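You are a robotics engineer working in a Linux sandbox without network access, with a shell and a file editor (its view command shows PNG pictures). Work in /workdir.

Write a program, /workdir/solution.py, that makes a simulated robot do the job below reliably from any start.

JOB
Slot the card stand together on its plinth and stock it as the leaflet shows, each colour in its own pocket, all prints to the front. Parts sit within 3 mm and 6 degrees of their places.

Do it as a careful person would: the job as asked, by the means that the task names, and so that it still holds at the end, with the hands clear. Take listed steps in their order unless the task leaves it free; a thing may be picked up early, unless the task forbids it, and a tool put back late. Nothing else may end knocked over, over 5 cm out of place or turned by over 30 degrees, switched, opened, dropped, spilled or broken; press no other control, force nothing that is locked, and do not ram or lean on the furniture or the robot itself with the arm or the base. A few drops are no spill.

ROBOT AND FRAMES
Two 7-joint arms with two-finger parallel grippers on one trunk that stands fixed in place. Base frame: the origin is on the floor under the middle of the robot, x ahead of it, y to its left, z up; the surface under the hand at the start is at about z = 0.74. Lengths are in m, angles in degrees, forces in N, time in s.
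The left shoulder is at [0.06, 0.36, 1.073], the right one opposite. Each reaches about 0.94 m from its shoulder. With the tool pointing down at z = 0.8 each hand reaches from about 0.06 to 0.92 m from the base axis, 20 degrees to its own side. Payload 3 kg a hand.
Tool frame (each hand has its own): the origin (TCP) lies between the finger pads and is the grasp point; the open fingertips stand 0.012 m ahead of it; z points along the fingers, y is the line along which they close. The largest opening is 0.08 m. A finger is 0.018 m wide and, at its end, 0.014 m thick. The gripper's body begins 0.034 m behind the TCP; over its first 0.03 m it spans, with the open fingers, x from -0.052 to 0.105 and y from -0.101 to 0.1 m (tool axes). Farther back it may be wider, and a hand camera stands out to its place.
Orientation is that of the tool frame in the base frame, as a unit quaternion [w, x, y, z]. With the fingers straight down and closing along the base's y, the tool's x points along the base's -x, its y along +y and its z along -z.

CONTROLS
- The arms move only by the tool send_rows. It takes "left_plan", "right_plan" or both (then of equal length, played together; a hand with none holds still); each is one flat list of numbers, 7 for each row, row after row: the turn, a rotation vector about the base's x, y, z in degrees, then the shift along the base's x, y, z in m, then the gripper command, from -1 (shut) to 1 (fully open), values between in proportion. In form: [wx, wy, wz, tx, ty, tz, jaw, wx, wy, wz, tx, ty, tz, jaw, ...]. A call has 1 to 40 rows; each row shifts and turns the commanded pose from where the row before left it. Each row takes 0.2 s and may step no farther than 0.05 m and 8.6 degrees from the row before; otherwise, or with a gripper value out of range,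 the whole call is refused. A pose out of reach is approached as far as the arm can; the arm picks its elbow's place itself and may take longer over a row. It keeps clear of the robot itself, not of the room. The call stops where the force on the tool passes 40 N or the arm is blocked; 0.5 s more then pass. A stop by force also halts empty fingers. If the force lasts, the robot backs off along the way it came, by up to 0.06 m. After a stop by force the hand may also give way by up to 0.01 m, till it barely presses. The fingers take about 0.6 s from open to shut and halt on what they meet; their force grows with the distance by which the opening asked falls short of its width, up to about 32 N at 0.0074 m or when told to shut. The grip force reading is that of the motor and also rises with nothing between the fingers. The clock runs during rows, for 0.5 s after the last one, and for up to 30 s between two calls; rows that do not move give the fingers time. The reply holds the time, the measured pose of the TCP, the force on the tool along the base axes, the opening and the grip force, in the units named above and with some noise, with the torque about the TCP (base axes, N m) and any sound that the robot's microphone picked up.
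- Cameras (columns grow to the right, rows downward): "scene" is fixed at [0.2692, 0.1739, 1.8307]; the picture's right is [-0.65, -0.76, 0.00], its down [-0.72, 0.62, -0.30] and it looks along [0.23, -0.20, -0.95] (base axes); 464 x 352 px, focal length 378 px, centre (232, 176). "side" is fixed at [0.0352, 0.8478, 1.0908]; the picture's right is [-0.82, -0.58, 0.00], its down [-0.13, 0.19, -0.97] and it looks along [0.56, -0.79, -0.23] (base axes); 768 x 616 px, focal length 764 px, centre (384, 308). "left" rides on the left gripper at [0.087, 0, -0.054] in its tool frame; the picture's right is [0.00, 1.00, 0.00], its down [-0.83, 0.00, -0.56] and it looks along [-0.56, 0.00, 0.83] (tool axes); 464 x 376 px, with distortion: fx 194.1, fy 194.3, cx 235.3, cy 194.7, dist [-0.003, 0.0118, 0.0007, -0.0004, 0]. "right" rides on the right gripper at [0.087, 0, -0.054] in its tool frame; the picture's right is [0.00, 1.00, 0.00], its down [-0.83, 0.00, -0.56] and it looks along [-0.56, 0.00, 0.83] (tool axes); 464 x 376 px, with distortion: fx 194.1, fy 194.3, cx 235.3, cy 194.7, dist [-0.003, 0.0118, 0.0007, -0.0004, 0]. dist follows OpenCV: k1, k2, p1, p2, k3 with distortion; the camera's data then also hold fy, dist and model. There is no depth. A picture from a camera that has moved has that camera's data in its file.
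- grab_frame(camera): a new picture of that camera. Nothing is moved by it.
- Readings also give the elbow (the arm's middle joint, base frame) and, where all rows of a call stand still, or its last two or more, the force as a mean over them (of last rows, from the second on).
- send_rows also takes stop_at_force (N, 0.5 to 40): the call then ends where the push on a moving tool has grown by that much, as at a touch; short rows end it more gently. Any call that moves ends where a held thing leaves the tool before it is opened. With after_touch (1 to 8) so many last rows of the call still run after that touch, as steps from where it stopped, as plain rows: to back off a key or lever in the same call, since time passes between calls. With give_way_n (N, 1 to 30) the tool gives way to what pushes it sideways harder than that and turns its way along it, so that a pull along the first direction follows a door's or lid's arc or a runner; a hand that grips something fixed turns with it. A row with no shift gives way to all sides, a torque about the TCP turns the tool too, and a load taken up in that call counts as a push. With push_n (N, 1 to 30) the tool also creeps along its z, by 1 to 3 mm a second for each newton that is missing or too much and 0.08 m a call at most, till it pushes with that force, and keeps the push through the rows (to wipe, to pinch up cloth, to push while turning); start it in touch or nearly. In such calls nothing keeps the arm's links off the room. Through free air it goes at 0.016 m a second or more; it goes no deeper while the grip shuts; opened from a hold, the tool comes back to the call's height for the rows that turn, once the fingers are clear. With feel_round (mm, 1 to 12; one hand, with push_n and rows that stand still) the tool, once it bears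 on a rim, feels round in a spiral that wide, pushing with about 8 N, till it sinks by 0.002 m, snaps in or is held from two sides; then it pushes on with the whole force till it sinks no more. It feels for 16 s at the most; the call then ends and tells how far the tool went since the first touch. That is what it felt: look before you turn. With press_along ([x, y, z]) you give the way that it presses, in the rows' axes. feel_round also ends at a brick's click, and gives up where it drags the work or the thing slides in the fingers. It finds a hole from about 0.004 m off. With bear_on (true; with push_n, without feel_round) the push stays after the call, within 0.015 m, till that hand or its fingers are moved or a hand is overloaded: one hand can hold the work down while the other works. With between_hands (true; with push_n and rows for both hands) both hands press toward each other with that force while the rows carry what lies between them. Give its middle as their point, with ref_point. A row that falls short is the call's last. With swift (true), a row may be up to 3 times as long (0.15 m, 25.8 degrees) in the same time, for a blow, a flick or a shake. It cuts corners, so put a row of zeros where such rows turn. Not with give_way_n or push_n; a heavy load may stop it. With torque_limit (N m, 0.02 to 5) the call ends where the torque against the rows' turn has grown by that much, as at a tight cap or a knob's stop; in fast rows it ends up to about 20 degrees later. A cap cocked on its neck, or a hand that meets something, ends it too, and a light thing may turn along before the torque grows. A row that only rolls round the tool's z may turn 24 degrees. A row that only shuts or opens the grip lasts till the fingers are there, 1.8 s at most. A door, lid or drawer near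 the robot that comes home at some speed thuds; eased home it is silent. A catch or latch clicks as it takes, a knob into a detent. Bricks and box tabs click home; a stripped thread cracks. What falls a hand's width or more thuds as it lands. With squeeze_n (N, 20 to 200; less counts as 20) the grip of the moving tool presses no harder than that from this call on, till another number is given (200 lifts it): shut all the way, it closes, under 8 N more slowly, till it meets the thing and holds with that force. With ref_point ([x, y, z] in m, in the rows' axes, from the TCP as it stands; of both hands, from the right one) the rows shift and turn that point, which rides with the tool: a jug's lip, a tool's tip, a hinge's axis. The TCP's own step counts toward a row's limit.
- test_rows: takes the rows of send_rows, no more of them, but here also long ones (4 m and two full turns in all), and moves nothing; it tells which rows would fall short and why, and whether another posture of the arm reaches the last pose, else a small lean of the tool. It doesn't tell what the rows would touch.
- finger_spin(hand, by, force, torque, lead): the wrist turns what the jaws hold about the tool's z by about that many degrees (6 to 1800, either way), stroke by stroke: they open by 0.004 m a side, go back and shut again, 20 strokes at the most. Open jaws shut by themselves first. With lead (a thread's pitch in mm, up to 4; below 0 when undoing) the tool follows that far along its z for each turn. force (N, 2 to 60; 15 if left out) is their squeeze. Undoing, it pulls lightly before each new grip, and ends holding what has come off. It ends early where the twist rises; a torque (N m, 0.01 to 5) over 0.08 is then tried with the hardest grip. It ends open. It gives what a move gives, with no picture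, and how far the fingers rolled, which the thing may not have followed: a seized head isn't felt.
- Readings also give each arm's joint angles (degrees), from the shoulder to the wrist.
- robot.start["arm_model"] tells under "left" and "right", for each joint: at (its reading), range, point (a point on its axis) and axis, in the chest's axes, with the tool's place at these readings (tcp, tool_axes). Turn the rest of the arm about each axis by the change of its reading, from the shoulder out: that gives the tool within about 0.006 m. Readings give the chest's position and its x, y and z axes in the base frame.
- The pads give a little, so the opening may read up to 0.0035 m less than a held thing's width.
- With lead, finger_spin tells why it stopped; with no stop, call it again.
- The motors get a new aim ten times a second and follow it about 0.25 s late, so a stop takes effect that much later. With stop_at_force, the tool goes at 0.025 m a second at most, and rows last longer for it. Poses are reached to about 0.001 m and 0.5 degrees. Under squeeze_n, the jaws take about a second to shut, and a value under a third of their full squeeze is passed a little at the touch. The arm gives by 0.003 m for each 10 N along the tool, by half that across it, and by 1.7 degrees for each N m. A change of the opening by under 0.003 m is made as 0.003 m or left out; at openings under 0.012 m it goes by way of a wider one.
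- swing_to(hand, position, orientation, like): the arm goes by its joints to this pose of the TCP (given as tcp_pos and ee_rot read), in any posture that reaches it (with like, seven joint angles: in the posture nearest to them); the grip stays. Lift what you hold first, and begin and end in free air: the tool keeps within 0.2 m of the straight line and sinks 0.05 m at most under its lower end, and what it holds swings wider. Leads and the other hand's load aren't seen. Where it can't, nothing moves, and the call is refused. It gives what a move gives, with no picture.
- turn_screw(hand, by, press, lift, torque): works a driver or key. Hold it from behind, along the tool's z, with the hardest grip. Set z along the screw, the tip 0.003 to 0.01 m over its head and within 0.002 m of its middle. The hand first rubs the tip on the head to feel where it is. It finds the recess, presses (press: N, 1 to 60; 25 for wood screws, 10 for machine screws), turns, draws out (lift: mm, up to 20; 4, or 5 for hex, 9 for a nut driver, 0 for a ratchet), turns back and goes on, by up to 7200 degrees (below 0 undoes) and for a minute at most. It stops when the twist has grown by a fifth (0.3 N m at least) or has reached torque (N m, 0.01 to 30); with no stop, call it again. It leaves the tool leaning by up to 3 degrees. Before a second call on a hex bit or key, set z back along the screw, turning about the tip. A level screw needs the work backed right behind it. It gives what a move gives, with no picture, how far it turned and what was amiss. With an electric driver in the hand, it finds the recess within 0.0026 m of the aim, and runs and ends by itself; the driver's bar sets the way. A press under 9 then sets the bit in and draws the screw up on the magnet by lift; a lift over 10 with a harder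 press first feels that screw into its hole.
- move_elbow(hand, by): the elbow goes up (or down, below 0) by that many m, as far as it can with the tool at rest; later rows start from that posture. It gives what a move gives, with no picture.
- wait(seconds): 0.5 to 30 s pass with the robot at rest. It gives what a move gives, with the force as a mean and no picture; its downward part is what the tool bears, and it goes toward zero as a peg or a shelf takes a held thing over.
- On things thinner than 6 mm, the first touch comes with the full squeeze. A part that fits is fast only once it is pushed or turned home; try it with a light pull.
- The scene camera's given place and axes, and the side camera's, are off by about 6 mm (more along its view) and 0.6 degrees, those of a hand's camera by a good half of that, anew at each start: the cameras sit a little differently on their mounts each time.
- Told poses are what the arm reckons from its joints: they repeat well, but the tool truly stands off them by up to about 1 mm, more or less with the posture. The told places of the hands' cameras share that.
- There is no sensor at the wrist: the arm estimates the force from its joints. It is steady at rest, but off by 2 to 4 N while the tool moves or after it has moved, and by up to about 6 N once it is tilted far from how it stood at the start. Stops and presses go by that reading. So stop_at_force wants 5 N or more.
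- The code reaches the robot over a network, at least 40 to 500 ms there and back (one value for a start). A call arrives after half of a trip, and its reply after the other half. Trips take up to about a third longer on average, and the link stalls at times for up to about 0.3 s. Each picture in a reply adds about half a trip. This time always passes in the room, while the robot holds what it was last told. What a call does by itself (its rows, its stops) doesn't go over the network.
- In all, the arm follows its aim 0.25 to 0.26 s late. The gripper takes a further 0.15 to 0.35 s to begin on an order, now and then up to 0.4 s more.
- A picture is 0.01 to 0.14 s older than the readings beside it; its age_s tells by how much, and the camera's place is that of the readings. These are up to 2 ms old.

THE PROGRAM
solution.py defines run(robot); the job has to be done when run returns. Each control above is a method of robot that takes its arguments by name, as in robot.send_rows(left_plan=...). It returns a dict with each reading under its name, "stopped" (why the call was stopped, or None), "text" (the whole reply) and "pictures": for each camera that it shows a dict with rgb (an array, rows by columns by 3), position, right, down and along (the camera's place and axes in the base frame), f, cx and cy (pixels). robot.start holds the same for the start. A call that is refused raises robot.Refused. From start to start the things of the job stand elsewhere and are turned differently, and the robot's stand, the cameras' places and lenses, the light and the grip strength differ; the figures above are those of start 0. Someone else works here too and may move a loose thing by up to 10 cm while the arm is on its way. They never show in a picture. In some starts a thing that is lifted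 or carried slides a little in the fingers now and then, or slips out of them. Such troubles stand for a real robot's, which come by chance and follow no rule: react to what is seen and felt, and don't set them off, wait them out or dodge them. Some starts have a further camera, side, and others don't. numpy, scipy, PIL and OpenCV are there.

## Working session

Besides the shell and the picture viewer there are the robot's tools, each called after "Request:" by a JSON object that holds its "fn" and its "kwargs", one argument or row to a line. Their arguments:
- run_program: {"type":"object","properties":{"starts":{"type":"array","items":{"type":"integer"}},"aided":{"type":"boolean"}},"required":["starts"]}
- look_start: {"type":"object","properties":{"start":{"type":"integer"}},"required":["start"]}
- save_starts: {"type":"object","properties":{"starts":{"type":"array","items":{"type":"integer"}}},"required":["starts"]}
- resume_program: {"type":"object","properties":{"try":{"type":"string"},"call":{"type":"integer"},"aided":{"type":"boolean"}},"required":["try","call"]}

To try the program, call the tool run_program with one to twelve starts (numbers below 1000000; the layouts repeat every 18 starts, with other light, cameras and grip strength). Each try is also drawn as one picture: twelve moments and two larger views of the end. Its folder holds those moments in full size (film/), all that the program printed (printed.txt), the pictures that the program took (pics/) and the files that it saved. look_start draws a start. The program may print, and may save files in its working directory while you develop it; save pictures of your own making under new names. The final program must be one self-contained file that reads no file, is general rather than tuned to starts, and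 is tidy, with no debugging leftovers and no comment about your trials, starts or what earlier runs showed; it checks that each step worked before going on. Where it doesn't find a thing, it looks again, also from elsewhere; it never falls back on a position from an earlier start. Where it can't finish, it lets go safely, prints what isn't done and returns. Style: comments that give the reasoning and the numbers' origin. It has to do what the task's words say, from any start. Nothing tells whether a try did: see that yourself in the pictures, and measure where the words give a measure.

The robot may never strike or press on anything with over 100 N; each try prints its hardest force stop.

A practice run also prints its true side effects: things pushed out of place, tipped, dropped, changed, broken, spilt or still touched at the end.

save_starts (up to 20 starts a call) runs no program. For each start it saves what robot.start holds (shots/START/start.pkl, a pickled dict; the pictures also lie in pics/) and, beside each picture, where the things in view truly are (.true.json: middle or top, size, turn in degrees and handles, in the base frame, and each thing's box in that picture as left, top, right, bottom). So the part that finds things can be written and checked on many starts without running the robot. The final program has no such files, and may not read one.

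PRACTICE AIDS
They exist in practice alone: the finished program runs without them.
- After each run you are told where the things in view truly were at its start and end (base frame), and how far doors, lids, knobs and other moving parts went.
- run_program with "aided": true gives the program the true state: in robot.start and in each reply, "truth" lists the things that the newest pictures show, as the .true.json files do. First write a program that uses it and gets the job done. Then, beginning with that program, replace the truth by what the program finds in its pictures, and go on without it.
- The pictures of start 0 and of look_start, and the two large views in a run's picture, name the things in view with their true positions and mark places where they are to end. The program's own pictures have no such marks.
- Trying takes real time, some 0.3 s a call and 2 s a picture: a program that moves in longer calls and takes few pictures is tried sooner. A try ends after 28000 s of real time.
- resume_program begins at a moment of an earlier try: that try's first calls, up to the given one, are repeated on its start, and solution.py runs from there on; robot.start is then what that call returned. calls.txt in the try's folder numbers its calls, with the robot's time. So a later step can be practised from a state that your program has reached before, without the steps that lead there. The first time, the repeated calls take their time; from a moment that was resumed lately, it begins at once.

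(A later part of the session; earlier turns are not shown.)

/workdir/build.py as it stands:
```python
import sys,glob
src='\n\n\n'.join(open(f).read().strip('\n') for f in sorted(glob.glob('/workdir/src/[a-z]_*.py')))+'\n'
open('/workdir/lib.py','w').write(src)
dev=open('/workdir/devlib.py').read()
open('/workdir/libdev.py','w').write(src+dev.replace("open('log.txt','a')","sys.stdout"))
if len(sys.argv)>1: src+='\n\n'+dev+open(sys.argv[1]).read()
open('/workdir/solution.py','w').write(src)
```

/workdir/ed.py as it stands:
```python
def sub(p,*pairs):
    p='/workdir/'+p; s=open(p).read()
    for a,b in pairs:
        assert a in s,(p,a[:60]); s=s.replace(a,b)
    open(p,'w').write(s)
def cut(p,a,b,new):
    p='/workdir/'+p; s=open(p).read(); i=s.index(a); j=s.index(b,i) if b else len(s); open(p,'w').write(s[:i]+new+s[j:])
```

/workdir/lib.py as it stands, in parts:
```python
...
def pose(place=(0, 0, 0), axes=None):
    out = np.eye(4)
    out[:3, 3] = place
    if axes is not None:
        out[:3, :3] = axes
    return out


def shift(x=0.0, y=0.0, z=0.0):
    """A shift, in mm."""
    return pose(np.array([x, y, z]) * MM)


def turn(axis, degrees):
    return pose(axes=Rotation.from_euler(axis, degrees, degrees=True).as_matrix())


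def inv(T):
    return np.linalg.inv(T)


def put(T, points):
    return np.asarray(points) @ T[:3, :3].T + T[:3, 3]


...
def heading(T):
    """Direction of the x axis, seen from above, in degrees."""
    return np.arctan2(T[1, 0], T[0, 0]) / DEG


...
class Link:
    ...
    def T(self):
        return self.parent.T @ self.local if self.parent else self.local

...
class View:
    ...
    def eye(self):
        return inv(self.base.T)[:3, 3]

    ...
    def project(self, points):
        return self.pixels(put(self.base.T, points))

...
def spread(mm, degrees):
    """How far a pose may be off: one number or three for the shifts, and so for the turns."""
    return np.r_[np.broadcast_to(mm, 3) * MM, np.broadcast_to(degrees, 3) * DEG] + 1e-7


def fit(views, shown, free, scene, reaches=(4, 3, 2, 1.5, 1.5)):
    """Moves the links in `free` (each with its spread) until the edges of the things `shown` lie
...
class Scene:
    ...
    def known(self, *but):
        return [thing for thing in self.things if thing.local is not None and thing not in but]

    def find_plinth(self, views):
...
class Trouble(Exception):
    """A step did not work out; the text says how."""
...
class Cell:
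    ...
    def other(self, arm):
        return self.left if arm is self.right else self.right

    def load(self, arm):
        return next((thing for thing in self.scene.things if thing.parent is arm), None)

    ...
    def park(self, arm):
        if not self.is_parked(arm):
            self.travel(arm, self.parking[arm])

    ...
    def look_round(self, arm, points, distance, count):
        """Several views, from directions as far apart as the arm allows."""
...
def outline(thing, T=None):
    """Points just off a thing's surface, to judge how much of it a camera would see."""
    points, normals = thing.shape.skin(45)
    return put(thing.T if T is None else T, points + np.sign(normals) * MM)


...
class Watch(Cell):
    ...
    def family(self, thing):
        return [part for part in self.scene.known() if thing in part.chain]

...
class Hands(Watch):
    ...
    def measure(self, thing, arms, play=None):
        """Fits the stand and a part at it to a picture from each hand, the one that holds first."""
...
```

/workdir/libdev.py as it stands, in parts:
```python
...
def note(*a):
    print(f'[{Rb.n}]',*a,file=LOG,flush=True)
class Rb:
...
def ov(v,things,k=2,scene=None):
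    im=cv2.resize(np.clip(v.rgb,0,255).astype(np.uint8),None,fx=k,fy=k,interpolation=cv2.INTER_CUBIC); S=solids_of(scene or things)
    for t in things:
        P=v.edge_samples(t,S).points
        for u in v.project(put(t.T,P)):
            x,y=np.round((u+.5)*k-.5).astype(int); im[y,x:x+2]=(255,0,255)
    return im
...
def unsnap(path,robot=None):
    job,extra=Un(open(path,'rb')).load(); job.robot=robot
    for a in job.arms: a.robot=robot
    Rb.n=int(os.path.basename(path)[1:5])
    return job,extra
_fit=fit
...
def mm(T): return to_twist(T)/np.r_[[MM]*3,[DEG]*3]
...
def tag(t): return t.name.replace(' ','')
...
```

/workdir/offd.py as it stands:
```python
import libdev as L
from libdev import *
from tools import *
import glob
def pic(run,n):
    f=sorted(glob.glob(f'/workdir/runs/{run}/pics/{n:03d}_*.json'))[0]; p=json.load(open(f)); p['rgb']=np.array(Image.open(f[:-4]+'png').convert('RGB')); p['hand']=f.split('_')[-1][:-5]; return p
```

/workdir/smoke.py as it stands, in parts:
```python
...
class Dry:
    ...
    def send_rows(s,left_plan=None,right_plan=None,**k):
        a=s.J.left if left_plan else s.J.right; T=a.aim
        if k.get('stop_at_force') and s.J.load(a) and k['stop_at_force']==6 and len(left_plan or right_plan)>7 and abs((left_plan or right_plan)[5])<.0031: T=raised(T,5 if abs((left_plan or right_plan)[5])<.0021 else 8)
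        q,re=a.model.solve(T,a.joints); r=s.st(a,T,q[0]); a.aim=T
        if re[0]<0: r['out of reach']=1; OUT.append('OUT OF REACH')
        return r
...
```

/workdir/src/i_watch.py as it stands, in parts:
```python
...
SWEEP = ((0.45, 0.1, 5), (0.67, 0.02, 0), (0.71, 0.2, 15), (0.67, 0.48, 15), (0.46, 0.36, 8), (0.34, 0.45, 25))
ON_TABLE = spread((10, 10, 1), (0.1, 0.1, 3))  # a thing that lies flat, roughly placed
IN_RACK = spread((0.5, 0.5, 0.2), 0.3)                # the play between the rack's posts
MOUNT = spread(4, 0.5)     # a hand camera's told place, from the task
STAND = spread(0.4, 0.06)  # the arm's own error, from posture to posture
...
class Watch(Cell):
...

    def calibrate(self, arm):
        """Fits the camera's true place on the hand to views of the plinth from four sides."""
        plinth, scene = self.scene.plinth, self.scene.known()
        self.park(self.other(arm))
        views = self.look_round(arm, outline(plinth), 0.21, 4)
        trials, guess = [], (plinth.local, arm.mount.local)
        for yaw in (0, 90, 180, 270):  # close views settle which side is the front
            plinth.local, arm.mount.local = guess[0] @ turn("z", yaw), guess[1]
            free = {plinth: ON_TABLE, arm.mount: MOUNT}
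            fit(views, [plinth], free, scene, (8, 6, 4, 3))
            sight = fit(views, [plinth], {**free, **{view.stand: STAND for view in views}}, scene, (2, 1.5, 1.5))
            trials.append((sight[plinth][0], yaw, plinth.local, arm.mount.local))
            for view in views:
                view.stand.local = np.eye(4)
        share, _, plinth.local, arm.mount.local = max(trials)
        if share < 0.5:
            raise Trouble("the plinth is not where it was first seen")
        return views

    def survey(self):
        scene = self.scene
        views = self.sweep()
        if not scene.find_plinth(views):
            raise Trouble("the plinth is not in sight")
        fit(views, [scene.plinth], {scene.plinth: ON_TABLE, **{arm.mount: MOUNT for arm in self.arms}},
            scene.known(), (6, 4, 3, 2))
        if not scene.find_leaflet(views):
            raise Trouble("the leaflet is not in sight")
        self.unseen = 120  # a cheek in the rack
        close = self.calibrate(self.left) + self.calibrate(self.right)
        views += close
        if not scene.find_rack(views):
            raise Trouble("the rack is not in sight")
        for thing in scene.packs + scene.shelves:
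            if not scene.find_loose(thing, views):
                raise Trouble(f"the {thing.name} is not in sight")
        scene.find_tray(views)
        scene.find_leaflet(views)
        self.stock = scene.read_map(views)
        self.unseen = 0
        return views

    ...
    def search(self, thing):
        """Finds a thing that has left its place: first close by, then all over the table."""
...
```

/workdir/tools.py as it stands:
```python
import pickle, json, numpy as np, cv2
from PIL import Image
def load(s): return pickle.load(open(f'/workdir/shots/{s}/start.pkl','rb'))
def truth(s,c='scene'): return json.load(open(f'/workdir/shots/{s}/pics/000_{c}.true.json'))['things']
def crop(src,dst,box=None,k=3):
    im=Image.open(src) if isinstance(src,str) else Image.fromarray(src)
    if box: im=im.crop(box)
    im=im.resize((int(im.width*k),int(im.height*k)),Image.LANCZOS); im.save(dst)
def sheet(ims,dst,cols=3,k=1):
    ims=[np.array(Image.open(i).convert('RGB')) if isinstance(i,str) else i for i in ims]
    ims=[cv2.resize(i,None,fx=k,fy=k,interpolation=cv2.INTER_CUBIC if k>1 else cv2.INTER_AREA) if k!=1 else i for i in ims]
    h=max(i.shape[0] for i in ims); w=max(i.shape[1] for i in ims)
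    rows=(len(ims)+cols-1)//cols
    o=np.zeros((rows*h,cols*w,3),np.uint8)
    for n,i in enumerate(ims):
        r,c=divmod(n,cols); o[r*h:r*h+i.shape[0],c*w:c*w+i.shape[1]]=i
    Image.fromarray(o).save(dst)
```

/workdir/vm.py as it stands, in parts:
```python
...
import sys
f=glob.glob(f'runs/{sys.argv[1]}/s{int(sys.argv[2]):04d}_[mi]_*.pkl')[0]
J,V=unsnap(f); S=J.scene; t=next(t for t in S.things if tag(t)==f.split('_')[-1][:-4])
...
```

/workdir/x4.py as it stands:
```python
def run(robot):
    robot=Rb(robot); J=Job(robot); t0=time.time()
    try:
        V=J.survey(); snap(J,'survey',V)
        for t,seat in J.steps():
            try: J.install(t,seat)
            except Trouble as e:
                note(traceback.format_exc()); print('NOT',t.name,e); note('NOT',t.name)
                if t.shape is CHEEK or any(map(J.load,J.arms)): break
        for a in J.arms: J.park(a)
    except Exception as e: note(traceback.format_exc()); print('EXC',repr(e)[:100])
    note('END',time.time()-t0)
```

```bash
cd /workdir && cat > vs.py <<'E'
# vs.py run call : overlay of the whole stand family in a snapshot
from offd import *
import sys
f=glob.glob(f'runs/{sys.argv[1]}/s{int(sys.argv[2]):04d}_[mi]_*.pkl')[0]
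J,V=unsnap(f); S=J.scene; t=next(t for t in S.things if tag(t)==f.split('_')[-1][:-4])
k=int(sys.argv[3]) if len(sys.argv)>3 else 2
ims=[]; T=set(J.family(S.plinth)+[t])
for v in V:
    u=v.project(np.concatenate([put(t.T,t.shape.corners) for t in T])); a=np.clip(u.min(0)-15,0,v.size).astype(int)*k; b=np.clip(u.max(0)+15,0,v.size).astype(int)*k
    ims+=[ov(v,T,k,S.known())[a[1]:b[1],a[0]:b[0]]]
sheet(ims,'v/a.png',len(ims)); print(Image.open('v/a.png').size)
E
python vs.py 018_start24 72 2; grep -E "fit|FIND" runs/018_start24/log.txt | head -32 | cut -c1-150 | grep -E "plinth" | cut -c1-150
```

```text
(1180, 740)
[27]     fit 12 plinth:0.57/1442 | plinth[-0.45  4.27  0.   -0.    0.    0.46]
[27]     fit 12 plinth:0.39/1504 | plinth[-0.49  1.85 -0.   -0.    0.   -3.71]
[27]     fit 12 plinth:0.59/1422 | plinth[ 0.4  -5.11  0.    0.   -0.    0.52]
[27]     fit 12 plinth:0.39/1500 | plinth[-0.66  3.74 -0.    0.   -0.   -2.56]
[27]     fit 12 plinth:0.81/1426 | plinth[-4.23  0.84  0.11  0.09 -0.01 -0.09] Mount[ 0.11 -1.84  4.43 -0.07  0.03  0.07] Mount[-0.31  8.53  0.9   0.8
[36]     fit 4 plinth:0.79/1012 | plinth[ 1.65  4.09  1.19  0.47 -0.02 -0.18] Mount[-1.92  3.28  3.92 -0.19  0.16 -0.14]
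[36]     fit 4 plinth:0.82/1083 | plinth[-0.26  0.26  1.33 -0.05 -0.04  0.44] Mount[-0.48 -0.57  1.16  0.09 -0.1   0.47] Link[-0.17 -0.06 -0.28 -0.01 
[36]     fit 4 plinth:0.36/1048 | plinth[-3.43  1.07  9.64 -0.1  -0.15  0.39] Mount[-2.1  -3.    8.09  2.29  0.27  2.03]
[36]     fit 4 plinth:0.42/1124 | plinth[-0.42  0.28  1.48 -0.03 -0.03  0.85] Mount[ 0.38 -1.4   1.03  0.05 -0.22  0.12] Link[ 0.19 -0.48 -0.05  0.03 
[36]     fit 4 plinth:0.88/1011 | plinth[-1.63 -5.8   0.96  0.06  0.06  0.01] Mount[-1.31  3.07  3.9  -0.26  0.06 -0.  ]
[36]     fit 4 plinth:0.90/1065 | plinth[0.01 0.08 0.03 0.   0.01 0.15] Mount[ 0.54  0.21 -0.15  0.05 -0.15  0.09] Link[ 0.07  0.07 -0.06 -0.01  0.   
[36]     fit 4 plinth:0.37/1044 | plinth[ 2.41 -4.94 -0.07 -0.02  0.08 -0.02] Mount[-12.39  -8.19   2.12  -0.72   2.06   2.4 ]
[36]     fit 4 plinth:0.45/1090 | plinth[ 0.36 -0.06  0.18  0.07 -0.02  0.21] Mount[ 1.99  1.39  0.7   0.4  -0.37 -0.43] Link[ 0.59  0.4  -0.04 -0.03 
[49]     fit 4 plinth:0.72/1180 | plinth[ 0.52  0.54  8.83 -0.13 -0.25  0.42] Mount[-0.56 -5.99  5.17  0.58 -0.63  0.82]
[49]     fit 4 plinth:0.73/1254 | plinth[ 0.23  0.22  1.33 -0.01 -0.15 -0.63] Mount[-0.47 -3.71  0.77 -0.68  0.2  -0.58] Link[ 0.09  0.27 -0.89 -0.05 
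[49]     fit 4 plinth:0.42/1196 | plinth[ 3.12 -5.89  1.91 -0.01 -0.09  0.08] Mount[ 4.88 -2.07  0.25 -1.16 -0.84  0.36]
[49]     fit 4 plinth:0.46/1273 | plinth[ 0.03 -0.29  0.45  0.04 -0.07 -0.23] Mount[-0.09 -0.66 -0.01 -0.1   0.06 -0.23] Link[ 0.22 -0.49  0.38  0.04 
[49]     fit 4 plinth:0.64/1187 | plinth[-0.63 -0.69  9.21  0.1   0.2   0.36] Mount[ 0.09 -6.13  5.4   0.58 -0.76  0.71]
[49]     fit 4 plinth:0.64/1259 | plinth[-0.1  -0.03  1.01 -0.02  0.12 -0.47] Mount[-0.31 -3.43  0.54 -0.66  0.14 -0.44] Link[ 0.13  0.25 -0.76 -0.05 
[49]     fit 4 plinth:0.46/1212 | plinth[-3.65  4.12  1.82  0.15  0.15 -1.25] Mount[ 3.98  3.37 -1.21 -0.15 -0.32 -0.79]
[49]     fit 4 plinth:0.49/1267 | plinth[-0.17  0.14  0.02  0.02  0.02  0.01] Mount[-0.96 -1.09 -0.67 -0.26  0.16  0.08] Link[ 0.34 -0.12  0.01  0.01 
```

View /workdir/v/a.png

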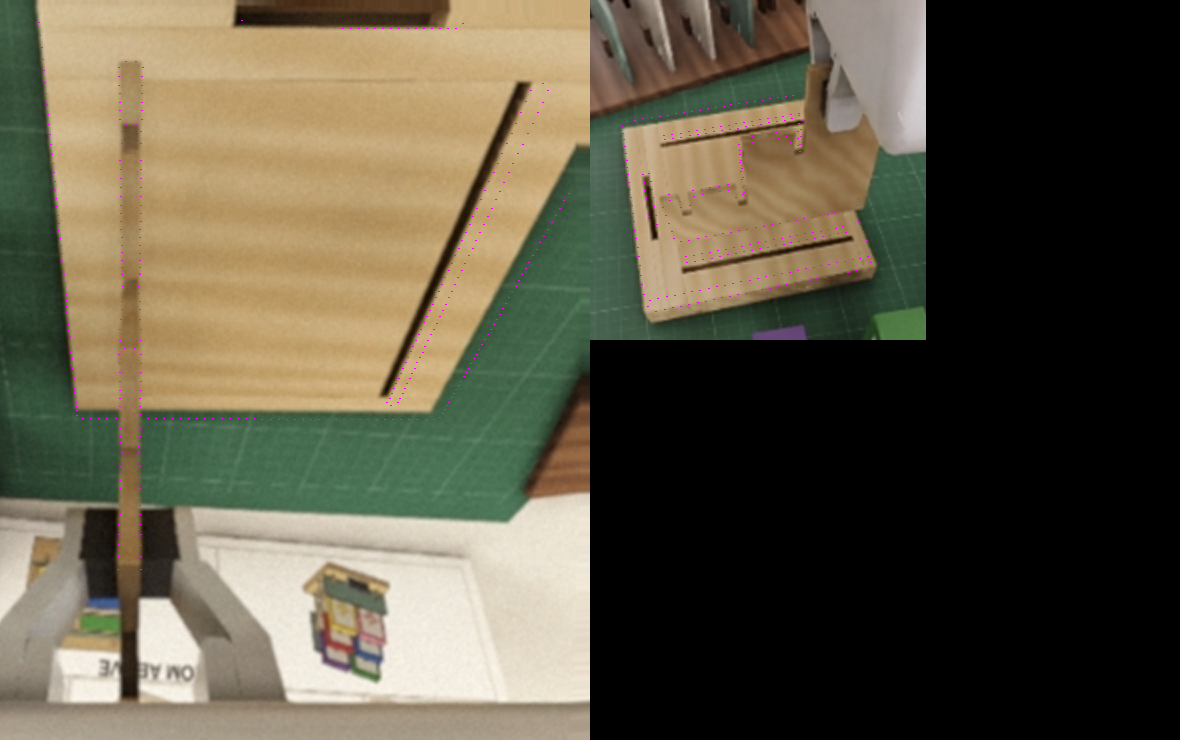

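```bash
cd /workdir && python - <<'E'
from ed import *
cut('src/i_watch.py','    def calibrate(self, arm):','    def survey','''    def calibrate(self, views):
        """Fits the plinth and the cameras' true places on the hands to close views from all sides."""
        plinth, scene = self.scene.plinth, self.scene.known()
        free = {plinth: ON_TABLE, **{arm.mount: MOUNT for arm in self.arms}}
        trials, guess = [], [link.local for link in free]
        for yaw in (0, 90, 180, 270):  # close views settle which side is the front
            for link, local in zip(free, guess):
                link.local = local @ turn("z", yaw * (link is plinth))
            fit(views, [plinth], {plinth: ON_TABLE}, scene, (8, 6))
            sight = fit(views, [plinth], free, scene, (6, 4, 3, 2, 1.5))
            trials.append((sight[plinth][0], yaw, [link.local for link in free]))
        for link, local in zip(free, max(trials)[2]):
            link.local = local
        free.update({plinth: spread(0.5, 0.1), **{view.stand: STAND for view in views}})
        if fit(views, [plinth], free, scene, (2, 1.5, 1.5))[plinth][0] < 0.7:
            raise Trouble("the plinth is not where it was first seen")

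''')
sub('src/i_watch.py',("spread((10, 10, 1), (0.1, 0.1, 3))  # a thing that lies flat, roughly placed","spread((10, 10, 0), (0, 0, 3))  # a thing that lies flat, roughly placed"),
("""        close = self.calibrate(self.left) + self.calibrate(self.right)
        views += close
""","""        close = []
        for arm in self.arms:
            self.park(self.other(arm))
            close += self.look_round(arm, outline(scene.plinth), 0.21, 4)
        self.calibrate(close)
        views += close
"""))
E
python build.py x4.py; cat > t5.py <<'E'
from offd import *
import sys,re
L.note=lambda *a:OUT.append(' '.join(map(str,a)))
for f in sorted(glob.glob('runs/01[568]*/s*_survey.pkl'))[eval(sys.argv[1])]:
    OUT=[]; J,V=unsnap(f); S=J.scene; old=S.plinth.T; om=[a.mount.local for a in J.arms]
    for t in S.things:
        if t is not S.leaflet: t.local=None; t.parent=None
    for a in J.arms: a.mount.local=np.eye(4)
    for v in V: v.stand.local=np.eye(4)
    lf=S.leaflet.local; S.leaflet.local=None
    ok=S.find_plinth(V[:-8]); L.fit(V[:-8],[S.plinth],{S.plinth:ON_TABLE,**{a.mount:MOUNT for a in J.arms}},S.known(),(6,4,3,2))
    OUT.clear()
    try: J.calibrate(V[-8:])
    except Trouble: print('TROUBLE')
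    print(f[5:16],[re.search(r'plinth:(\S+)/',o).group(1) for o in OUT[1::2]+OUT[-1:]],mm(inv(old)@S.plinth.T)[[0,1,2,5]],'z%.1f'%(S.plinth.T[2,3]*1e3),*[mm(a.mount.local)[:3].round(1) for a in J.arms],flush=True)
E
export OMP_NUM_THREADS=1; python t5.py 'slice(0,None,2)' > v/o1.txt & python t5.py 'slice(1,None,2)' > v/o2.txt; wait; cat v/o1.txt v/o2.txt
```

```text
015_start0/ ['0.96', '0.45', '0.85', '0.45', '0.98'] [-0.52 -0.06 -0.7  -0.09] z755.9 [ 2.1 -1.7 -3.3] [ 2.7 -3.8  1.3]
016_start6/ ['0.96', '0.38', '0.85', '0.39', '0.98'] [-0.43  0.05 -0.63  0.28] z756.0 [ 4.8 -0.3  5.4] [ 1.1  0.7 -2. ]
018_start18 ['0.98', '0.34', '0.87', '0.35', '0.98'] [ 0.02 -0.15  0.02 -0.14] z756.2 [-0.3  2.5  0. ] [ 0.5  0.1 -2.2]
018_start21 ['0.82', '0.37', '0.69', '0.38', '0.92'] [-0.39 -0.42 -0.49 -0.57] z756.0 [ 1.  -2.4  7. ] [-3.1 -1.5 -2.6]
018_start24 ['0.64', '0.38', '0.76', '0.37', '0.82'] [ -1.1   -1.04 -11.19  -0.4 ] z756.1 [-2.4  2.3  7.4] [-1.   6.6 -1. ]
018_start26 ['0.93', '0.39', '0.83', '0.36', '0.95'] [ 0.05 -0.48  0.09  0.19] z756.3 [ 1.2 -0.9 -3.6] [ 1.8 -0.3  0.4]
018_start28 ['0.84', '0.45', '0.95', '0.36', '0.96'] [-0.27  0.07 -0.66  0.24] z756.2 [ 1.2 -0.1 -0.2] [1.9 1.7 3.3]
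016_start1/ ['0.94', '0.39', '0.83', '0.41', '0.99'] [-0.03  0.15  1.96 -0.12] z755.7 [-0.3  2.2  1.3] [-0.9 -0.8 -4.1]
016_start7/ ['0.97', '0.38', '0.86', '0.37', '0.97'] [ 0.16 -0.1  -0.17  0.01] z756.2 [ 2.8 -0.7 -2.3] [-0.   2.5  9. ]
018_start19 ['0.98', '0.51', '0.87', '0.48', '0.98'] [ 0.07  0.01  0.08 -0.01] z756.0 [ 0.7 -0.4 -5.6] [ 0.6 -1.1  3.1]
018_start23 ['0.94', '0.39', '0.84', '0.44', '0.95'] [-0.16 -0.09 -0.21 -0.16] z756.2 [ 1.  -0.9  1.8] [-1.3  0.9  9. ]
018_start25 ['0.98', '0.34', '0.87', '0.36', '0.99'] [-0.05  0.19 -0.21 -0.51] z756.2 [ 1.9 -0.2  0.6] [-1.  -1.7  4.2]
018_start27 ['0.99', '0.35', '0.88', '0.41', '0.99'] [ 0.19  0.05 -0.25 -0.82] z756.1 [-3.9 -0.  -5.8] [-1.7 -2.2  4.9]
018_start30 ['0.85', '0.52', '0.76', '0.42', '0.87'] [-0.17 -0.17 -0.24 -0.02] z756.0 [ 5.1  3.  -1.3] [0.1 0.6 3.4]
```

```bash
cd /workdir && cat > t6.py <<'E'
from offd import *
import sys
f=glob.glob(f'runs/018_start{sys.argv[1]}/s*_survey.pkl')[0]
J,V=unsnap(f); S=J.scene; V=V[-8:]; P=S.plinth
P.local[2,3]=.756
for v in V: v.stand.local=np.eye(4)
free={P:ON_TABLE,**{a.mount:MOUNT for a in J.arms}}
for r in ((8,6,4,3,2,1.5),(4,3,2,1.5),(4,3,2,1.5)): L.fit(V,[P],free,S.known(),r)
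print([mm(a.mount.local) for a in J.arms], heading(P.T),P.T[:3,3]*1e3)
ims=[]
for v in V:
    u=v.project(put(P.T,P.shape.corners)); k=1.5; a=(np.clip(u.min(0)-10,0,v.size)*k).astype(int); b=(np.clip(u.max(0)+10,0,v.size)*k).astype(int)
    ims+=[ov(v,[P],k,S.known())[a[1]:b[1],a[0]:b[0]]]
    print(L._fit([v],[P],{P:spread(0,0)},S.known(),(1.5,))[P],end=' ')
sheet(ims,'v/a.png',4)
E
python t6.py 24 | cut -c1-420
```

```text
[49]     fit 8 plinth:0.95/2343 | plinth[-0.96 -0.92  0.    0.    0.   -0.21] Mount[-1.01  1.51 -0.8   0.14  0.32 -0.31] Mount[ -0.24   2.18 -11.92  -0.77   0.19  -0.12]
[49]     fit 8 plinth:0.95/2344 | plinth[-0.   -0.    0.    0.    0.   -0.04] Mount[-0.12  0.   -0.    0.    0.03 -0.03] Mount[-0.16 -0.05 -0.01 -0.01  0.04 -0.02]
[49]     fit 8 plinth:0.95/2344 | plinth[-0.   -0.    0.    0.    0.   -0.01] Mount[-0.03 -0.    0.    0.    0.01 -0.01] Mount[-0.02 -0.01 -0.   -0.    0.01 -0.01]
[array([-1.82,  2.95,  7.37, -0.14,  0.3 , -0.19]), array([-1.78,  1.03, -5.24, -0.04,  0.44, -0.47])] -87.06559944803303 [570.73  17.76 756.  ]
(np.float64(1.0), np.float64(274.0)) (np.float64(0.8359375), np.float64(256.0)) (np.float64(0.8641975308641975), np.float64(243.0)) (np.float64(0.8938356164383562), np.float64(292.0)) (np.float64(1.0), np.float64(320.0)) (np.float64(0.9781021897810219), np.float64(274.0)) (np.float64(1.0), np.float64(342.0)) (np.float64(0.9884057971014493), np.float64(345.0)) 
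```

View /workdir/v/a.png

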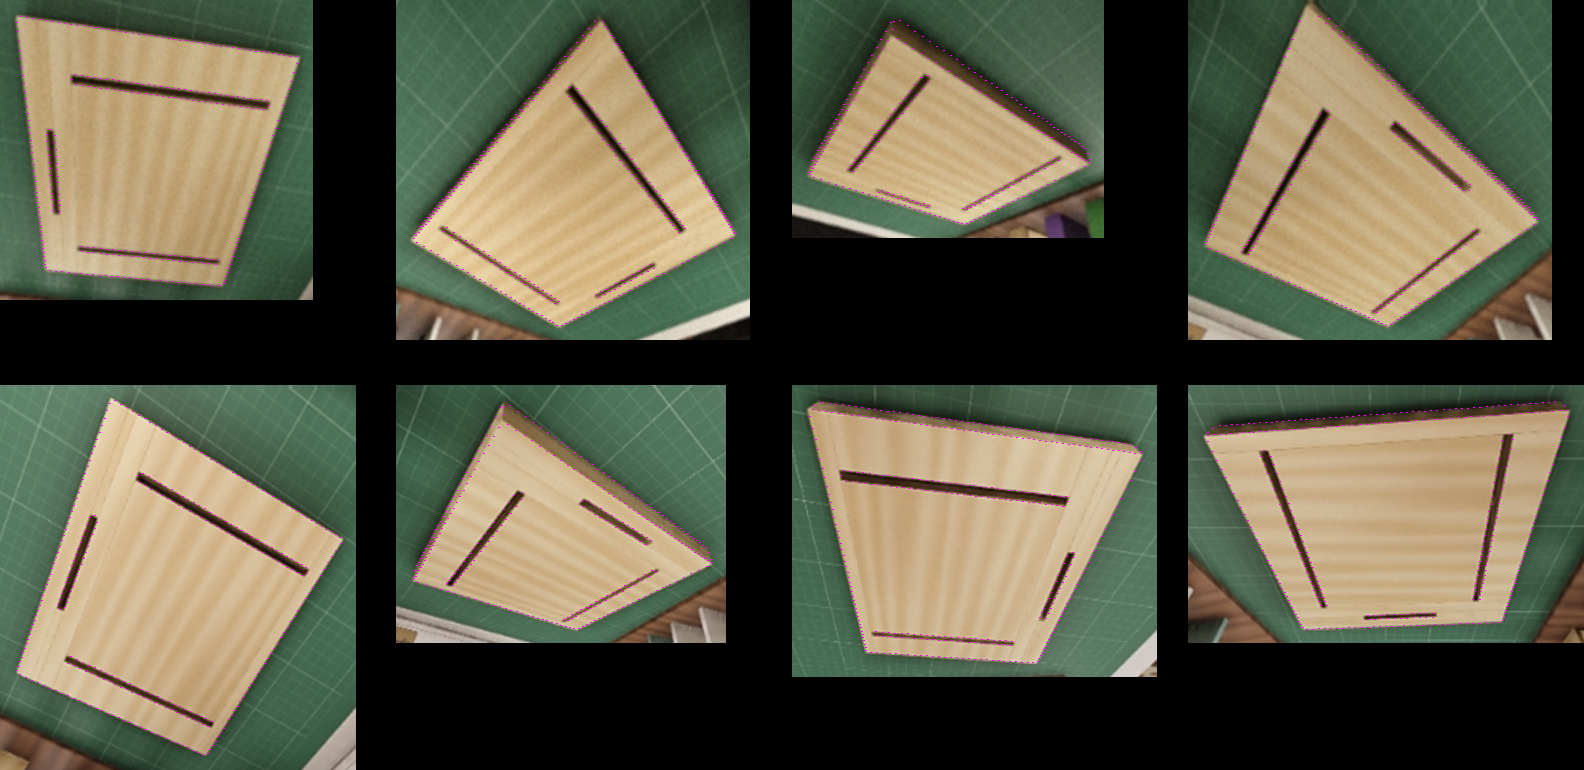

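```bash
cd /workdir && cat > t5.py <<'E'
from offd import *
import sys,re,time
L.note=lambda *a:None
for f in sorted(glob.glob('runs/018*/s*_survey.pkl'))[eval(sys.argv[1])]:
    J,V=unsnap(f); S=J.scene; P=S.plinth; old=P.T.copy(); old=pose([*old[:2,3],.756])@turn('z',heading(old)); V=V[-8:]
    for v in V: v.stand.local=np.eye(4)
    rng=np.random.default_rng(1); print(f[5:16])
    for k in range(3):
        t0=time.time()
        for a in J.arms: a.mount.local=np.eye(4)
        P.local=old@shift(*rng.normal(size=2)*4)@turn('z',rng.normal()*1.5)
        free={P:ON_TABLE,**{a.mount:MOUNT for a in J.arms}}
        s=L.fit(V,[P],free,[P],(14,12,10,8,8,6,6,4,4,3,2,1.5,1.5))[P][0]
        print('  %.3f'%s,(P.T[:2,3]*1e3).round(1),round(heading(P.T),2),*[mm(a.mount.local).round(1) for a in J.arms],round(time.time()-t0),flush=True)
E
export OMP_NUM_THREADS=1; python t5.py 'slice(0,None,2)' > v/o1.txt & python t5.py 'slice(1,None,2)' > v/o2.txt; wait; cat v/o1.txt v/o2.txt
```

```text
018_start18
  0.980 [515.5 -43.2] -93.86 [ 0.2  3.6 -0.2 -0.3 -0.3  0.2] [ 0.2  0.  -2.4 -0.1  0.1  0.2] 1
  0.980 [515.5 -43.2] -93.86 [ 0.2  3.6 -0.2 -0.3 -0.3  0.2] [ 0.2  0.  -2.4 -0.1  0.1  0.2] 1
  0.980 [515.5 -43.2] -93.86 [ 0.2  3.6 -0.2 -0.3 -0.3  0.2] [ 0.2  0.  -2.4 -0.1  0.1  0.2] 1
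018_start21
  0.912 [463.1 -15. ] -95.16 [ 0.6 -2.   6.6 -0.   0.4 -0.4] [-2.7 -1.6 -2.2  0.1  0.3 -0.4] 1
  0.911 [463.1 -15. ] -95.16 [ 0.6 -2.   6.6 -0.   0.4 -0.4] [-2.7 -1.6 -2.2  0.1  0.3 -0.4] 1
  0.911 [463.1 -15. ] -95.16 [ 0.6 -2.   6.6 -0.   0.4 -0.4] [-2.7 -1.6 -2.2  0.1  0.3 -0.4] 1
018_start24
  0.953 [570.7  17.7] -86.84 [-1.4  2.4  7.4 -0.3  0.2 -0. ] [-1.1  1.4 -5.1  0.1  0.2 -0.3] 1
  0.953 [570.7  17.7] -86.84 [-1.4  2.4  7.4 -0.3  0.2 -0. ] [-1.1  1.4 -5.1  0.1  0.2 -0.3] 1
  0.954 [570.7  17.7] -86.84 [-1.4  2.3  7.4 -0.3  0.2 -0. ] [-1.1  1.4 -5.1  0.1  0.2 -0.3] 1
018_start26
  0.923 [456.6  34.4] -94.42 [ 1.7  0.1 -4.1  0.1 -0.2  0.1] [ 2.   0.3  0.2 -0.2 -0.3  0.5] 1
  0.923 [456.6  34.4] -94.42 [ 1.7  0.1 -4.1  0.1 -0.2  0.1] [ 2.   0.3  0.2 -0.2 -0.3  0.5] 1
  0.923 [456.6  34.4] -94.42 [ 1.7  0.1 -4.1  0.1 -0.2  0.1] [ 2.   0.3  0.2 -0.2 -0.3  0.5] 1
018_start28
  0.945 [507.6  80.7] -92.26 [ 1.6  0.6 -0.4 -0.  -0.6  0.1] [ 2.9  2.2  2.9 -0.2 -0.   0.5] 1
  0.945 [507.6  80.7] -92.26 [ 1.6  0.6 -0.4 -0.  -0.6  0.1] [ 2.9  2.2  2.9 -0.2 -0.   0.5] 1
  0.945 [507.6  80.7] -92.26 [ 1.6  0.6 -0.4 -0.  -0.6  0.1] [ 2.9  2.2  2.9 -0.2 -0.   0.5] 1
018_start19
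  0.979 [527.9 -66.1] -90.29 [ 0.6 -0.5 -5.6 -0.1 -0.1  0.2] [ 0.6 -1.   3.1  0.2 -0.2  0.3] 1
  0.979 [527.9 -66.1] -90.29 [ 0.6 -0.5 -5.6 -0.1 -0.1  0.2] [ 0.6 -1.   3.1  0.2 -0.2  0.3] 1
  0.979 [527.9 -66.1] -90.29 [ 0.6 -0.5 -5.6 -0.1 -0.1  0.2] [ 0.6 -1.   3.1  0.2 -0.2  0.3] 1
018_start23
  0.937 [456.6 -14.1] -91.47 [ 0.6 -0.4  1.5  0.5 -0.2  0.3] [-0.   1.   8.6 -0.2 -0.3  0. ] 1
  0.937 [456.6 -14.1] -91.46 [ 0.6 -0.4  1.5  0.5 -0.2  0.3] [-0.   1.   8.6 -0.2 -0.3  0. ] 1
  0.937 [456.6 -14.1] -91.47 [ 0.6 -0.4  1.5  0.5 -0.2  0.3] [-0.   1.   8.6 -0.2 -0.3  0. ] 1
018_start25
  0.984 [457.7  -2.5] -102.22 [ 1.7 -0.2  0.3 -0.2  0.2 -0. ] [-2.2 -2.5  4.1  0.   0.2  0.1] 1
  0.984 [457.7  -2.5] -102.22 [ 1.7 -0.2  0.3 -0.2  0.2 -0. ] [-2.2 -2.5  4.1  0.   0.2  0.1] 1
  0.984 [457.7  -2.5] -102.22 [ 1.7 -0.2  0.3 -0.2  0.2 -0. ] [-2.2 -2.5  4.1  0.   0.2  0.1] 1
018_start27
  0.987 [513.4 102.3] -87.86 [-4.3 -0.2 -5.8 -0.   0.7 -0.7] [-1.7 -1.8  4.7 -0.3  0.6 -0.6] 1
  0.987 [513.4 102.3] -87.86 [-4.3 -0.2 -5.8 -0.   0.7 -0.7] [-1.7 -1.8  4.7 -0.3  0.6 -0.6] 1
  0.987 [513.4 102.3] -87.86 [-4.3 -0.2 -5.8 -0.   0.7 -0.7] [-1.7 -1.8  4.7 -0.3  0.6 -0.6] 1
018_start30
  0.852 [569.9 -21.2] -84.07 [ 4.1  2.8 -1.5  0.1 -0.1  0. ] [ 0.3  0.3  3.4 -0.2 -0.1 -0. ] 1
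  0.853 [569.9 -21.2] -84.06 [ 4.1  2.8 -1.5  0.1 -0.1  0. ] [ 0.3  0.3  3.4 -0.2 -0.1 -0. ] 1
  0.852 [569.9 -21.2] -84.06 [ 4.1  2.7 -1.5  0.1 -0.1  0.1] [ 0.3  0.3  3.4 -0.2 -0.1 -0. ] 1
```

```bash
cd /workdir && python - <<'E'
from ed import *
cut('src/i_watch.py','        trials, guess = [], [link.local for link in free]','        free.update','''        trials, guess = [], plinth.local
        for yaw in (0, 90, 180, 270):  # close views settle which side is the front
            for link in free:
                link.local = guess @ turn("z", yaw) if link is plinth else np.eye(4)
            sight = fit(views, [plinth], free, scene, (14, 12, 10, 8, 8, 6, 6, 4, 4, 3, 2, 1.5))
            trials.append((sight[plinth][0], yaw, [link.local for link in free]))
        for link, local in zip(free, max(trials)[2]):
            link.local = local
''')
sub('src/i_watch.py',("""        fit(views, [scene.plinth], {scene.plinth: ON_TABLE, **{arm.mount: MOUNT for arm in self.arms}},
            scene.known(), (6, 4, 3, 2))
""",""))
E
python build.py x4.py
cat > ins.sh <<'E'
# ins.sh run from to : insertion log
awk -v a=$2 -v b=$3 '{n=substr($1,2)+0} n>=a&&n<=b' runs/$1/log.txt | grep -E "REL|stop_at|TROUBLE|pick " | sed -E "s/ eye .*//; s/stopped.*/STOP/; s/\{.*\} t [0-9.]+//; s/ +/ /g" | cut -c1-120
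E
bash ins.sh 018_start23 255 311; echo; bash ins.sh 018_start27 180 260 | head -24
```

```text
[258] send_ l 9 [492.8 328. 836.1] F [0.3, 0.4, -0.8] gap 22.7 
[267] REL board 4 [ 0.11 -0.24 58.72 0.01 0.29 -0.24]
[269] send_ l 3 [521.7 -15. 934. ] F [-0.2, 1.2, -0.6] gap 5.0 
[271] REL board 4 [ 0.19 -1.18 27.13 0.07 -0.3 0.02]
[273] send_ l 16 [523.4 -15.9 916.3] F [1.2, -0.6, 0.2] gap 5.0 STOP
[275] REL board 4 [ 0.38 0.14 9.38 -0.19 -0.06 -0.07]
[278] REL board 4 [ 0.33 0.18 27.78 -0.09 0.01 -0.05]
[280] send_ l 16 [523.5 -15.8 916.2] F [-0.2, 0.5, 0.2] gap 5.0 STOP
[282] REL board 4 [ 0.52 0.17 9.34 -0.12 -0.14 -0.07]
[285] REL board 4 [ 0.53 -0.03 27.88 -0.17 -0.01 -0.06]
[287] send_ l 16 [523.2 -16.1 916.2] F [-0.2, 1.1, 1.3] gap 5.0 STOP
[289] REL board 4 [ 0.61 -0.12 9.31 -0.18 -0.12 -0.09]
[292] REL board 4 [ 0.4 -0. 28.18 -0.15 -0.06 -0.07]
[294] send_ l 16 [523.1 -15.8 916.3] F [-0.2, 0.1, 0.8] gap 5.0 STOP
[296] REL board 4 [ 0.41 -0.18 9.21 -0.12 -0.19 -0.06]
[299] REL board 4 [ 0.38 -0.27 28.11 -0.15 -0.09 -0.08]
[301] send_ l 16 [523.1 -16.1 916.3] F [1.6, 0.4, 0.2] gap 5.0 STOP
[303] REL board 4 [ 0.66 -0.23 9.27 -0.2 -0.16 -0.07]
[306] REL board 4 [ 0.51 -0.27 28. -0.19 -0.06 -0.08]
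[308] send_ l 16 [523.3 -15.7 916.3] F [0.1, 0.6, -1.1] gap 5.0 STOP
[310] REL board 4 [ 0.2 -0.09 9.4 -0.15 -0.17 -0.06]
[311] TROUBLE in insert : the board 4 does not go in

[185] REL board 3 [ 0.16 -0.26 75.84 0.04 0.09 -0.33]
[187] send_ l 7 [542.7 102.3 893.4] F [-1.0, -0.2, -2.2] gap 5.0 
[189] REL board 3 [-1.08 -0.41 25.88 0.61 0.95 0.13]
[191] send_ l 16 [544.7 102.4 875.5] F [0.6, -0.7, -0.7] gap 5.0 STOP
[193] REL board 3 [ 1.01 0.34 10.47 -0.25 -0.46 0.05]
[196] REL board 3 [-0.06 0.43 25.57 0.11 0.09 0.07]
[198] send_ l 16 [544.4 102.5 875.7] F [-0.6, -1.4, 0.3] gap 5.0 STOP
[200] REL board 3 [ 0.85 0.54 10.27 0.01 -0.45 0.11]
[203] REL board 3 [ 0.22 0.21 25.63 -0.03 -0.26 0.14]
[205] send_ l 16 [544.5 101.6 875.7] F [0.0, -0.7, 0.0] gap 5.0 STOP
[207] REL board 3 [ 1.66 0.56 10.27 -0.15 -0.28 0.11]
[210] REL board 3 [ 0.47 0.27 25.43 0.04 0.03 0.13]
[212] send_ l 16 [544.1 102.3 875.9] F [0.4, -0.8, 0.9] gap 5.0 STOP
[214] REL board 3 [ 1.43 0.37 10.55 -0.16 -0.61 0.07]
[217] REL board 3 [-0.24 0.39 25.57 0.01 0.03 0.14]
[219] send_ l 16 [544.1 101.9 875.7] F [0.8, -0.5, -0.8] gap 5.0 STOP
[221] REL board 3 [ 1.23 0.48 10.07 -0.02 -0.26 0.12]
[224] REL board 3 [-0.35 0.52 25.94 0.15 0.59 0.15]
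[226] send_ l 16 [544.2 102.2 875.9] F [-0.3, -1.3, -0.1] gap 5.0 STOP
[228] REL board 3 [ 1.33 0.31 10.41 -0.13 -0.54 0.09]
[229] TROUBLE in insert : the board 3 does not go in
[238] REL board 3 [ 0.26 0.09 76.12 -0.48 -0.01 0.08]
[240] send_ l 7 [542.6 103.5 891.9] F [-0.6, -0.9, -0.6] gap 5.0 
[242] REL board 3 [-1.87 -0.43 25.05 0.34 0.74 0.09]
```

```bash
cd /workdir && grep -l feel_round *.py src_bak1/* 2>/dev/null; grep -h feel_round x*.py | head -3 | cut -c1-250; bash ins.sh 018_start21 150 222 | awk 'NR<=14'; bash ins.sh 018_start21 800 835 | tail -8; bash ins.sh 018_start27 395 470 | head -20
```

```text
x2.py
        arm.rows([arm.aim]*2,push_n=10,feel_round=2); arm.aim=arm.tool
[150] REL cheek 2 [ 0.36 -0.03 -0.44 -0.36 -0.28 -0.4 ]
[158] pick board 1 right cost 2.6 w 5 open 15 at [ 0. 0. 59.] dir [-0. 0. -1.] lean [-0. -0. -1.]
[163] send_ r 9 [357.5 249.1 807.2] F [2.4, -2.3, 0.4] gap 14.7 
[174] REL board 1 [-4.05 -4.07 45.88 0.14 -0.75 -1.05]
[176] send_ r 1 [419.1 -16.4 846.3] F [0.1, 1.0, 1.6] gap 4.2 
[178] REL board 1 [ 0.07 -1.58 28.38 -0.03 0.14 -0.08]
[180] send_ r 16 [421.2 -15.7 827.5] F [-0.3, -3.2, 2.1] gap 4.2 STOP
[182] REL board 1 [-0.12 0.05 8.82 0.05 0.39 0.03]
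[185] REL board 1 [ 0.69 -0.26 28.43 -0.01 -0.71 -0.09]
[187] send_ r 16 [420.8 -15.4 827.5] F [-0.5, -0.9, 2.3] gap 4.2 STOP
[189] REL board 1 [-0.86 -0.21 8.78 -0.18 0.61 0.05]
[192] REL board 1 [ 0.55 -0.49 27.91 -0.21 -0.54 -0.06]
[194] send_ r 16 [420.6 -15.3 827.5] F [1.2, -1.2, 2.3] gap 4.2 STOP
[196] REL board 1 [-0.91 0.08 8.67 0.24 0.51 0.03]
[820] REL board 4 [-2.19 0.98 6.18 0.01 1.86 0.04]
[823] REL board 4 [-0.88 -0.12 26.51 -0.25 0.79 0.07]
[825] send_ l 16 [515.5 -25.1 919.2] F [0.3, -0.6, 0.2] gap 5.0 STOP
[827] REL board 4 [-2.35 0.99 6.74 -0.16 1.73 0.01]
[830] REL board 4 [-2.5 0.66 26.89 -0.04 1.42 -0.02]
[832] send_ l 16 [515. -24.7 918.6] F [-0.4, 0.5, -0.3] gap 5.0 STOP
[834] REL board 4 [-1.62 0.84 5.92 0.08 1.93 0.07]
[835] TROUBLE in insert : the board 4 does not go in
[398] send_ l 8 [357.9 397.6 792.5] F [-0.9, 0.0, -0.8] gap 79.9 
[411] REL price sign [-0.91 1. 31.06 1.89 0.04 0.11]
[413] send_ l 1 [438.3 97. 804.5] F [-0.2, -0.5, 0.2] gap 69.2 
[415] REL price sign [ 0.56 -2.52 15.39 2.64 -0.19 -0.21]
[417] send_ l 10 [442.4 97.6 800.2] F [-1.2, 0.4, 0.1] gap 69.2 STOP
[419] REL price sign [ 0.03 -0.79 11.06 -0.81 -0.18 0.27]
[422] REL price sign [ 0.17 -0.37 14.68 0.67 -0.22 0.3 ]
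[424] send_ l 10 [442.9 98. 800.3] F [-1.1, -0.2, 1.3] gap 69.2 STOP
[426] REL price sign [-0.23 -1.1 11.23 -2.43 0.13 -0.17]
[429] REL price sign [-0.16 -0.53 14.86 -0.48 0.16 -0.21]
[431] send_ l 10 [442. 98.1 800. ] F [-0.7, -0.3, 0.0] gap 69.2 STOP
[433] REL price sign [-0.3 -1.06 11.11 -0.71 -0.16 -0.12]
[436] REL price sign [-0.27 -1.06 14.7 -0.22 -0.15 -0.11]
[438] send_ l 10 [442.2 98. 800. ] F [-1.0, -0.3, 0.4] gap 69.2 STOP
[440] REL price sign [-0.24 -1.03 11.09 -0.96 -0.19 -0.16]
[443] REL price sign [-0.19 -1.05 14.67 -0.49 -0.18 -0.17]
[445] send_ l 10 [442.5 97.9 800. ] F [-1.4, 0.5, 2.1] gap 69.2 STOP
[447] REL price sign [-0.02 -0.42 11.13 -0.76 -0.09 -0.04]
[450] REL price sign [ 0.29 -0.23 14.72 -0.17 -0.06 -0.02]
[452] send_ l 10 [442.6 97.9 800.1] F [-1.4, 1.5, 1.4] gap 69.2 STOP
```

```bash
cd /workdir && cat > x5.py <<'E'
import glob
def find_snap(robot,runs):
    for r,c in runs:
        f=glob.glob(f'/workdir/runs/{r}/s{c:04d}_[m]_*.pkl')[0]; J,V=unsnap(f)
        if abs(J.readings['time_s']-robot.start['time_s'])<3 and np.allclose(J.readings['left_tcp_pos'],robot.start['left_tcp_pos'],atol=.002): return f
def run(robot):
    f=find_snap(robot,[('018_start23',275),('018_start27',193),('018_start21',827),('018_start27',419)])
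    robot=Rb(robot); J,V=unsnap(f,robot)
    arm=next(a for a in J.arms if J.load(a)); t=J.load(arm); arms=(arm,J.other(arm))
    rp=robot.send_rows(**{arm.name+'_plan':[0,0,0,0,0,0,-1]*2},push_n=10,feel_round=2.5,press_along=[0,0,-1]); J.readings.update(rp); arm.aim=arm.tool
    note([l for l in rp['text'].split('\n') if not l.startswith(('left_','right_','chest'))])
    J.measure(t,arms)
E
python build.py x5.py
```

```text
(no output)
```

Request:
{"fn": "resume_program", "kwargs": {
  "try": "018_start23",
  "call": 275
}}

```text
start 23: the program ran to its end; ended at 552 s after 3 calls; force stops 0; side effects: stand board3 is still touched; picture: runs/019_start23/film.png
truly, at the start (base frame, m): card stand plinth middle [0.457, -0.013, 0.748], turned -92.0 degrees; price sign middle [0.316, 0.361, 0.77], turned -100.0 degrees; low cross board middle [0.36, 0.353, 0.777], turned -100.0 degrees; cross board middle [0.404, 0.346, 0.792], turned -100.0 degrees; cross board middle [0.449, 0.338, 0.792], turned -100.0 degrees; tall cross board middle [0.493, 0.33, 0.797], turned -100.0 degrees; stepped cheek middle [0.537, 0.322, 0.802], turned -100.0 degrees; stepped cheek middle [0.582, 0.314, 0.802], turned -100.0 degrees; pocket shelf middle [0.295, -0.26, 0.778], turned -90.0 degrees; pocket shelf middle [0.354, -0.26, 0.778], turned -90.0 degrees; pocket shelf middle [0.413, -0.26, 0.778], turned -90.0 degrees; note card pack middle [0.543, -0.445, 0.752], turned -151.0 degrees; note card pack middle [0.568, -0.195, 0.798], turned 90.0 degrees; note card pack middle [0.395, -0.415, 0.79], turned 42.0 degrees; note card pack middle [0.652, -0.329, 0.79], turned 127.0 degrees; note card pack middle [0.528, -0.204, 0.798], turned -90.0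 degrees
truly, at the end (base frame, m): card stand plinth middle [0.458, -0.013, 0.748], turned -91.0 degrees; price sign middle [0.316, 0.361, 0.77], turned -100.0 degrees; low cross board middle [0.415, -0.012, 0.787], turned -91.0 degrees; cross board middle [0.451, -0.013, 0.802], turned 89.0 degrees; cross board middle [0.487, -0.014, 0.832], turned 88.0 degrees; tall cross board middle [0.523, -0.017, 0.877], turned 88.0 degrees; stepped cheek middle [0.467, -0.083, 0.799], turned -1.0 degrees; stepped cheek middle [0.471, 0.057, 0.799], turned -1.0 degrees; pocket shelf middle [0.295, -0.26, 0.778], turned -90.0 degrees; pocket shelf middle [0.354, -0.26, 0.778], turned -90.0 degrees; pocket shelf middle [0.413, -0.26, 0.778], turned -90.0 degrees; note card pack middle [0.543, -0.445, 0.752], turned -151.0 degrees; note card pack middle [0.568, -0.195, 0.798], turned 90.0 degrees; note card pack middle [0.395, -0.415, 0.79], turned 42.0 degrees; note card pack middle [0.652, -0.329, 0.79], turned 127.0 degrees; note card pack middle [0.528, -0.204, 0.798], turned -90.0 degrees
```

Request:
{"fn": "resume_program", "kwargs": {
  "try": "018_start27",
  "call": 193
}}

```text
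start 27: the program ran to its end; ended at 361 s after 3 calls; force stops 0; side effects: stand board2 is still touched; picture: runs/020_start27/film.png
truly, at the start (base frame, m): card stand plinth middle [0.514, 0.102, 0.748], turned -87.0 degrees; price sign middle [0.358, 0.397, 0.77], turned -99.0 degrees; low cross board middle [0.403, 0.39, 0.777], turned -99.0 degrees; cross board middle [0.447, 0.383, 0.792], turned -99.0 degrees; cross board middle [0.492, 0.376, 0.792], turned -99.0 degrees; tall cross board middle [0.536, 0.369, 0.797], turned -99.0 degrees; stepped cheek middle [0.581, 0.362, 0.802], turned -99.0 degrees; stepped cheek middle [0.625, 0.356, 0.802], turned -99.0 degrees; pocket shelf middle [0.329, -0.284, 0.778], turned 105.0 degrees; pocket shelf middle [0.404, -0.26, 0.778], turned -90.0 degrees; pocket shelf middle [0.463, -0.26, 0.778], turned -90.0 degrees; note card pack middle [0.552, -0.443, 0.79], turned -148.0 degrees; note card pack middle [0.642, -0.18, 0.798], turned 139.0 degrees; note card pack middle [0.522, -0.316, 0.798], turned -90.0 degrees; note card pack middle [0.653, -0.297, 0.798], turned 14.0 degrees; note card pack middle [0.578, -0.204, 0.798], turned -90.0 degrees
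truly, at the end (base frame, m): card stand plinth middle [0.515, 0.102, 0.748], turned -87.0 degrees; price sign middle [0.358, 0.397, 0.77], turned -99.0 degrees; low cross board middle [0.472, 0.099, 0.787], turned -87.0 degrees; cross board middle [0.508, 0.101, 0.802], turned -87.0 degrees; cross board middle [0.544, 0.103, 0.832], turned -88.0 degrees; tall cross board middle [0.535, 0.369, 0.797], turned -99.0 degrees; stepped cheek middle [0.529, 0.032, 0.799], turned 3.0 degrees; stepped cheek middle [0.523, 0.172, 0.799], turned 3.0 degrees; pocket shelf middle [0.329, -0.284, 0.778], turned 105.0 degrees; pocket shelf middle [0.404, -0.26, 0.778], turned -90.0 degrees; pocket shelf middle [0.463, -0.26, 0.778], turned -90.0 degrees; note card pack middle [0.552, -0.443, 0.79], turned -148.0 degrees; note card pack middle [0.642, -0.18, 0.798], turned 139.0 degrees; note card pack middle [0.522, -0.316, 0.798], turned -90.0 degrees; note card pack middle [0.653, -0.297, 0.798], turned 14.0 degrees; note card pack middle [0.578, -0.204, 0.798], turned -90.0 degrees
```

```bash
cd /workdir && cut -c1-600 runs/019_start23/log.txt runs/020_start27/log.txt | grep -v "fit "; python vs.py 019_start23 278 2
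```

```text
[276]    send_ l 2 {'push_n': 10, 'feel_round': 2.5, 'press_along': [0, 0, -1]} t 550.6 [522.5 -16.  916.1] F [1.0, -0.6, 7.2] gap 5.0  the left tool went since the first touch:[-0.0011, 0.0006, -0.0003]
[276] ['time_s: 550.6', "left joints allow a turn about the tool's z of: [190.0, -180.0]", 'the left tool went since the first touch: [-0.0011, 0.0006, -0.0003]']
[278]    REL board 4 [ 0.78  0.01  9.24  0.29 -0.19 -0.49] eye [141.57 157.97 314.92]
[194]    send_ l 2 {'push_n': 10, 'feel_round': 2.5, 'press_along': [0, 0, -1]} t 360.0 [543.7 102.2 865.1] F [-0.7, -0.4, -0.2] gap 5.0 stopped in row 2 (left hand): it sank and bears again, or is held from two sides; the commanded pose is now the measured one the left tool went since the first touch:[-0.0008, -0.0002, -0.0103] stopped in row 2 (left hand):it sank and bears again, or is held from two sides; the commanded pose is now the measured one
[194] ['time_s: 360.0', "left joints allow a turn about the tool's z of: [190.0, -220.0]", 'the left tool went since the first touch: [-0.0008, -0.0002, -0.0103]', 'stopped in row 2 (left hand): it sank and bears again, or is held from two sides; the commanded pose is now the measured one']
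[196]    REL board 3 [ 0.65 -0.   -0.27  0.16  0.03 -0.35] eye [134.27 159.69 274.43]
(944, 752)
```

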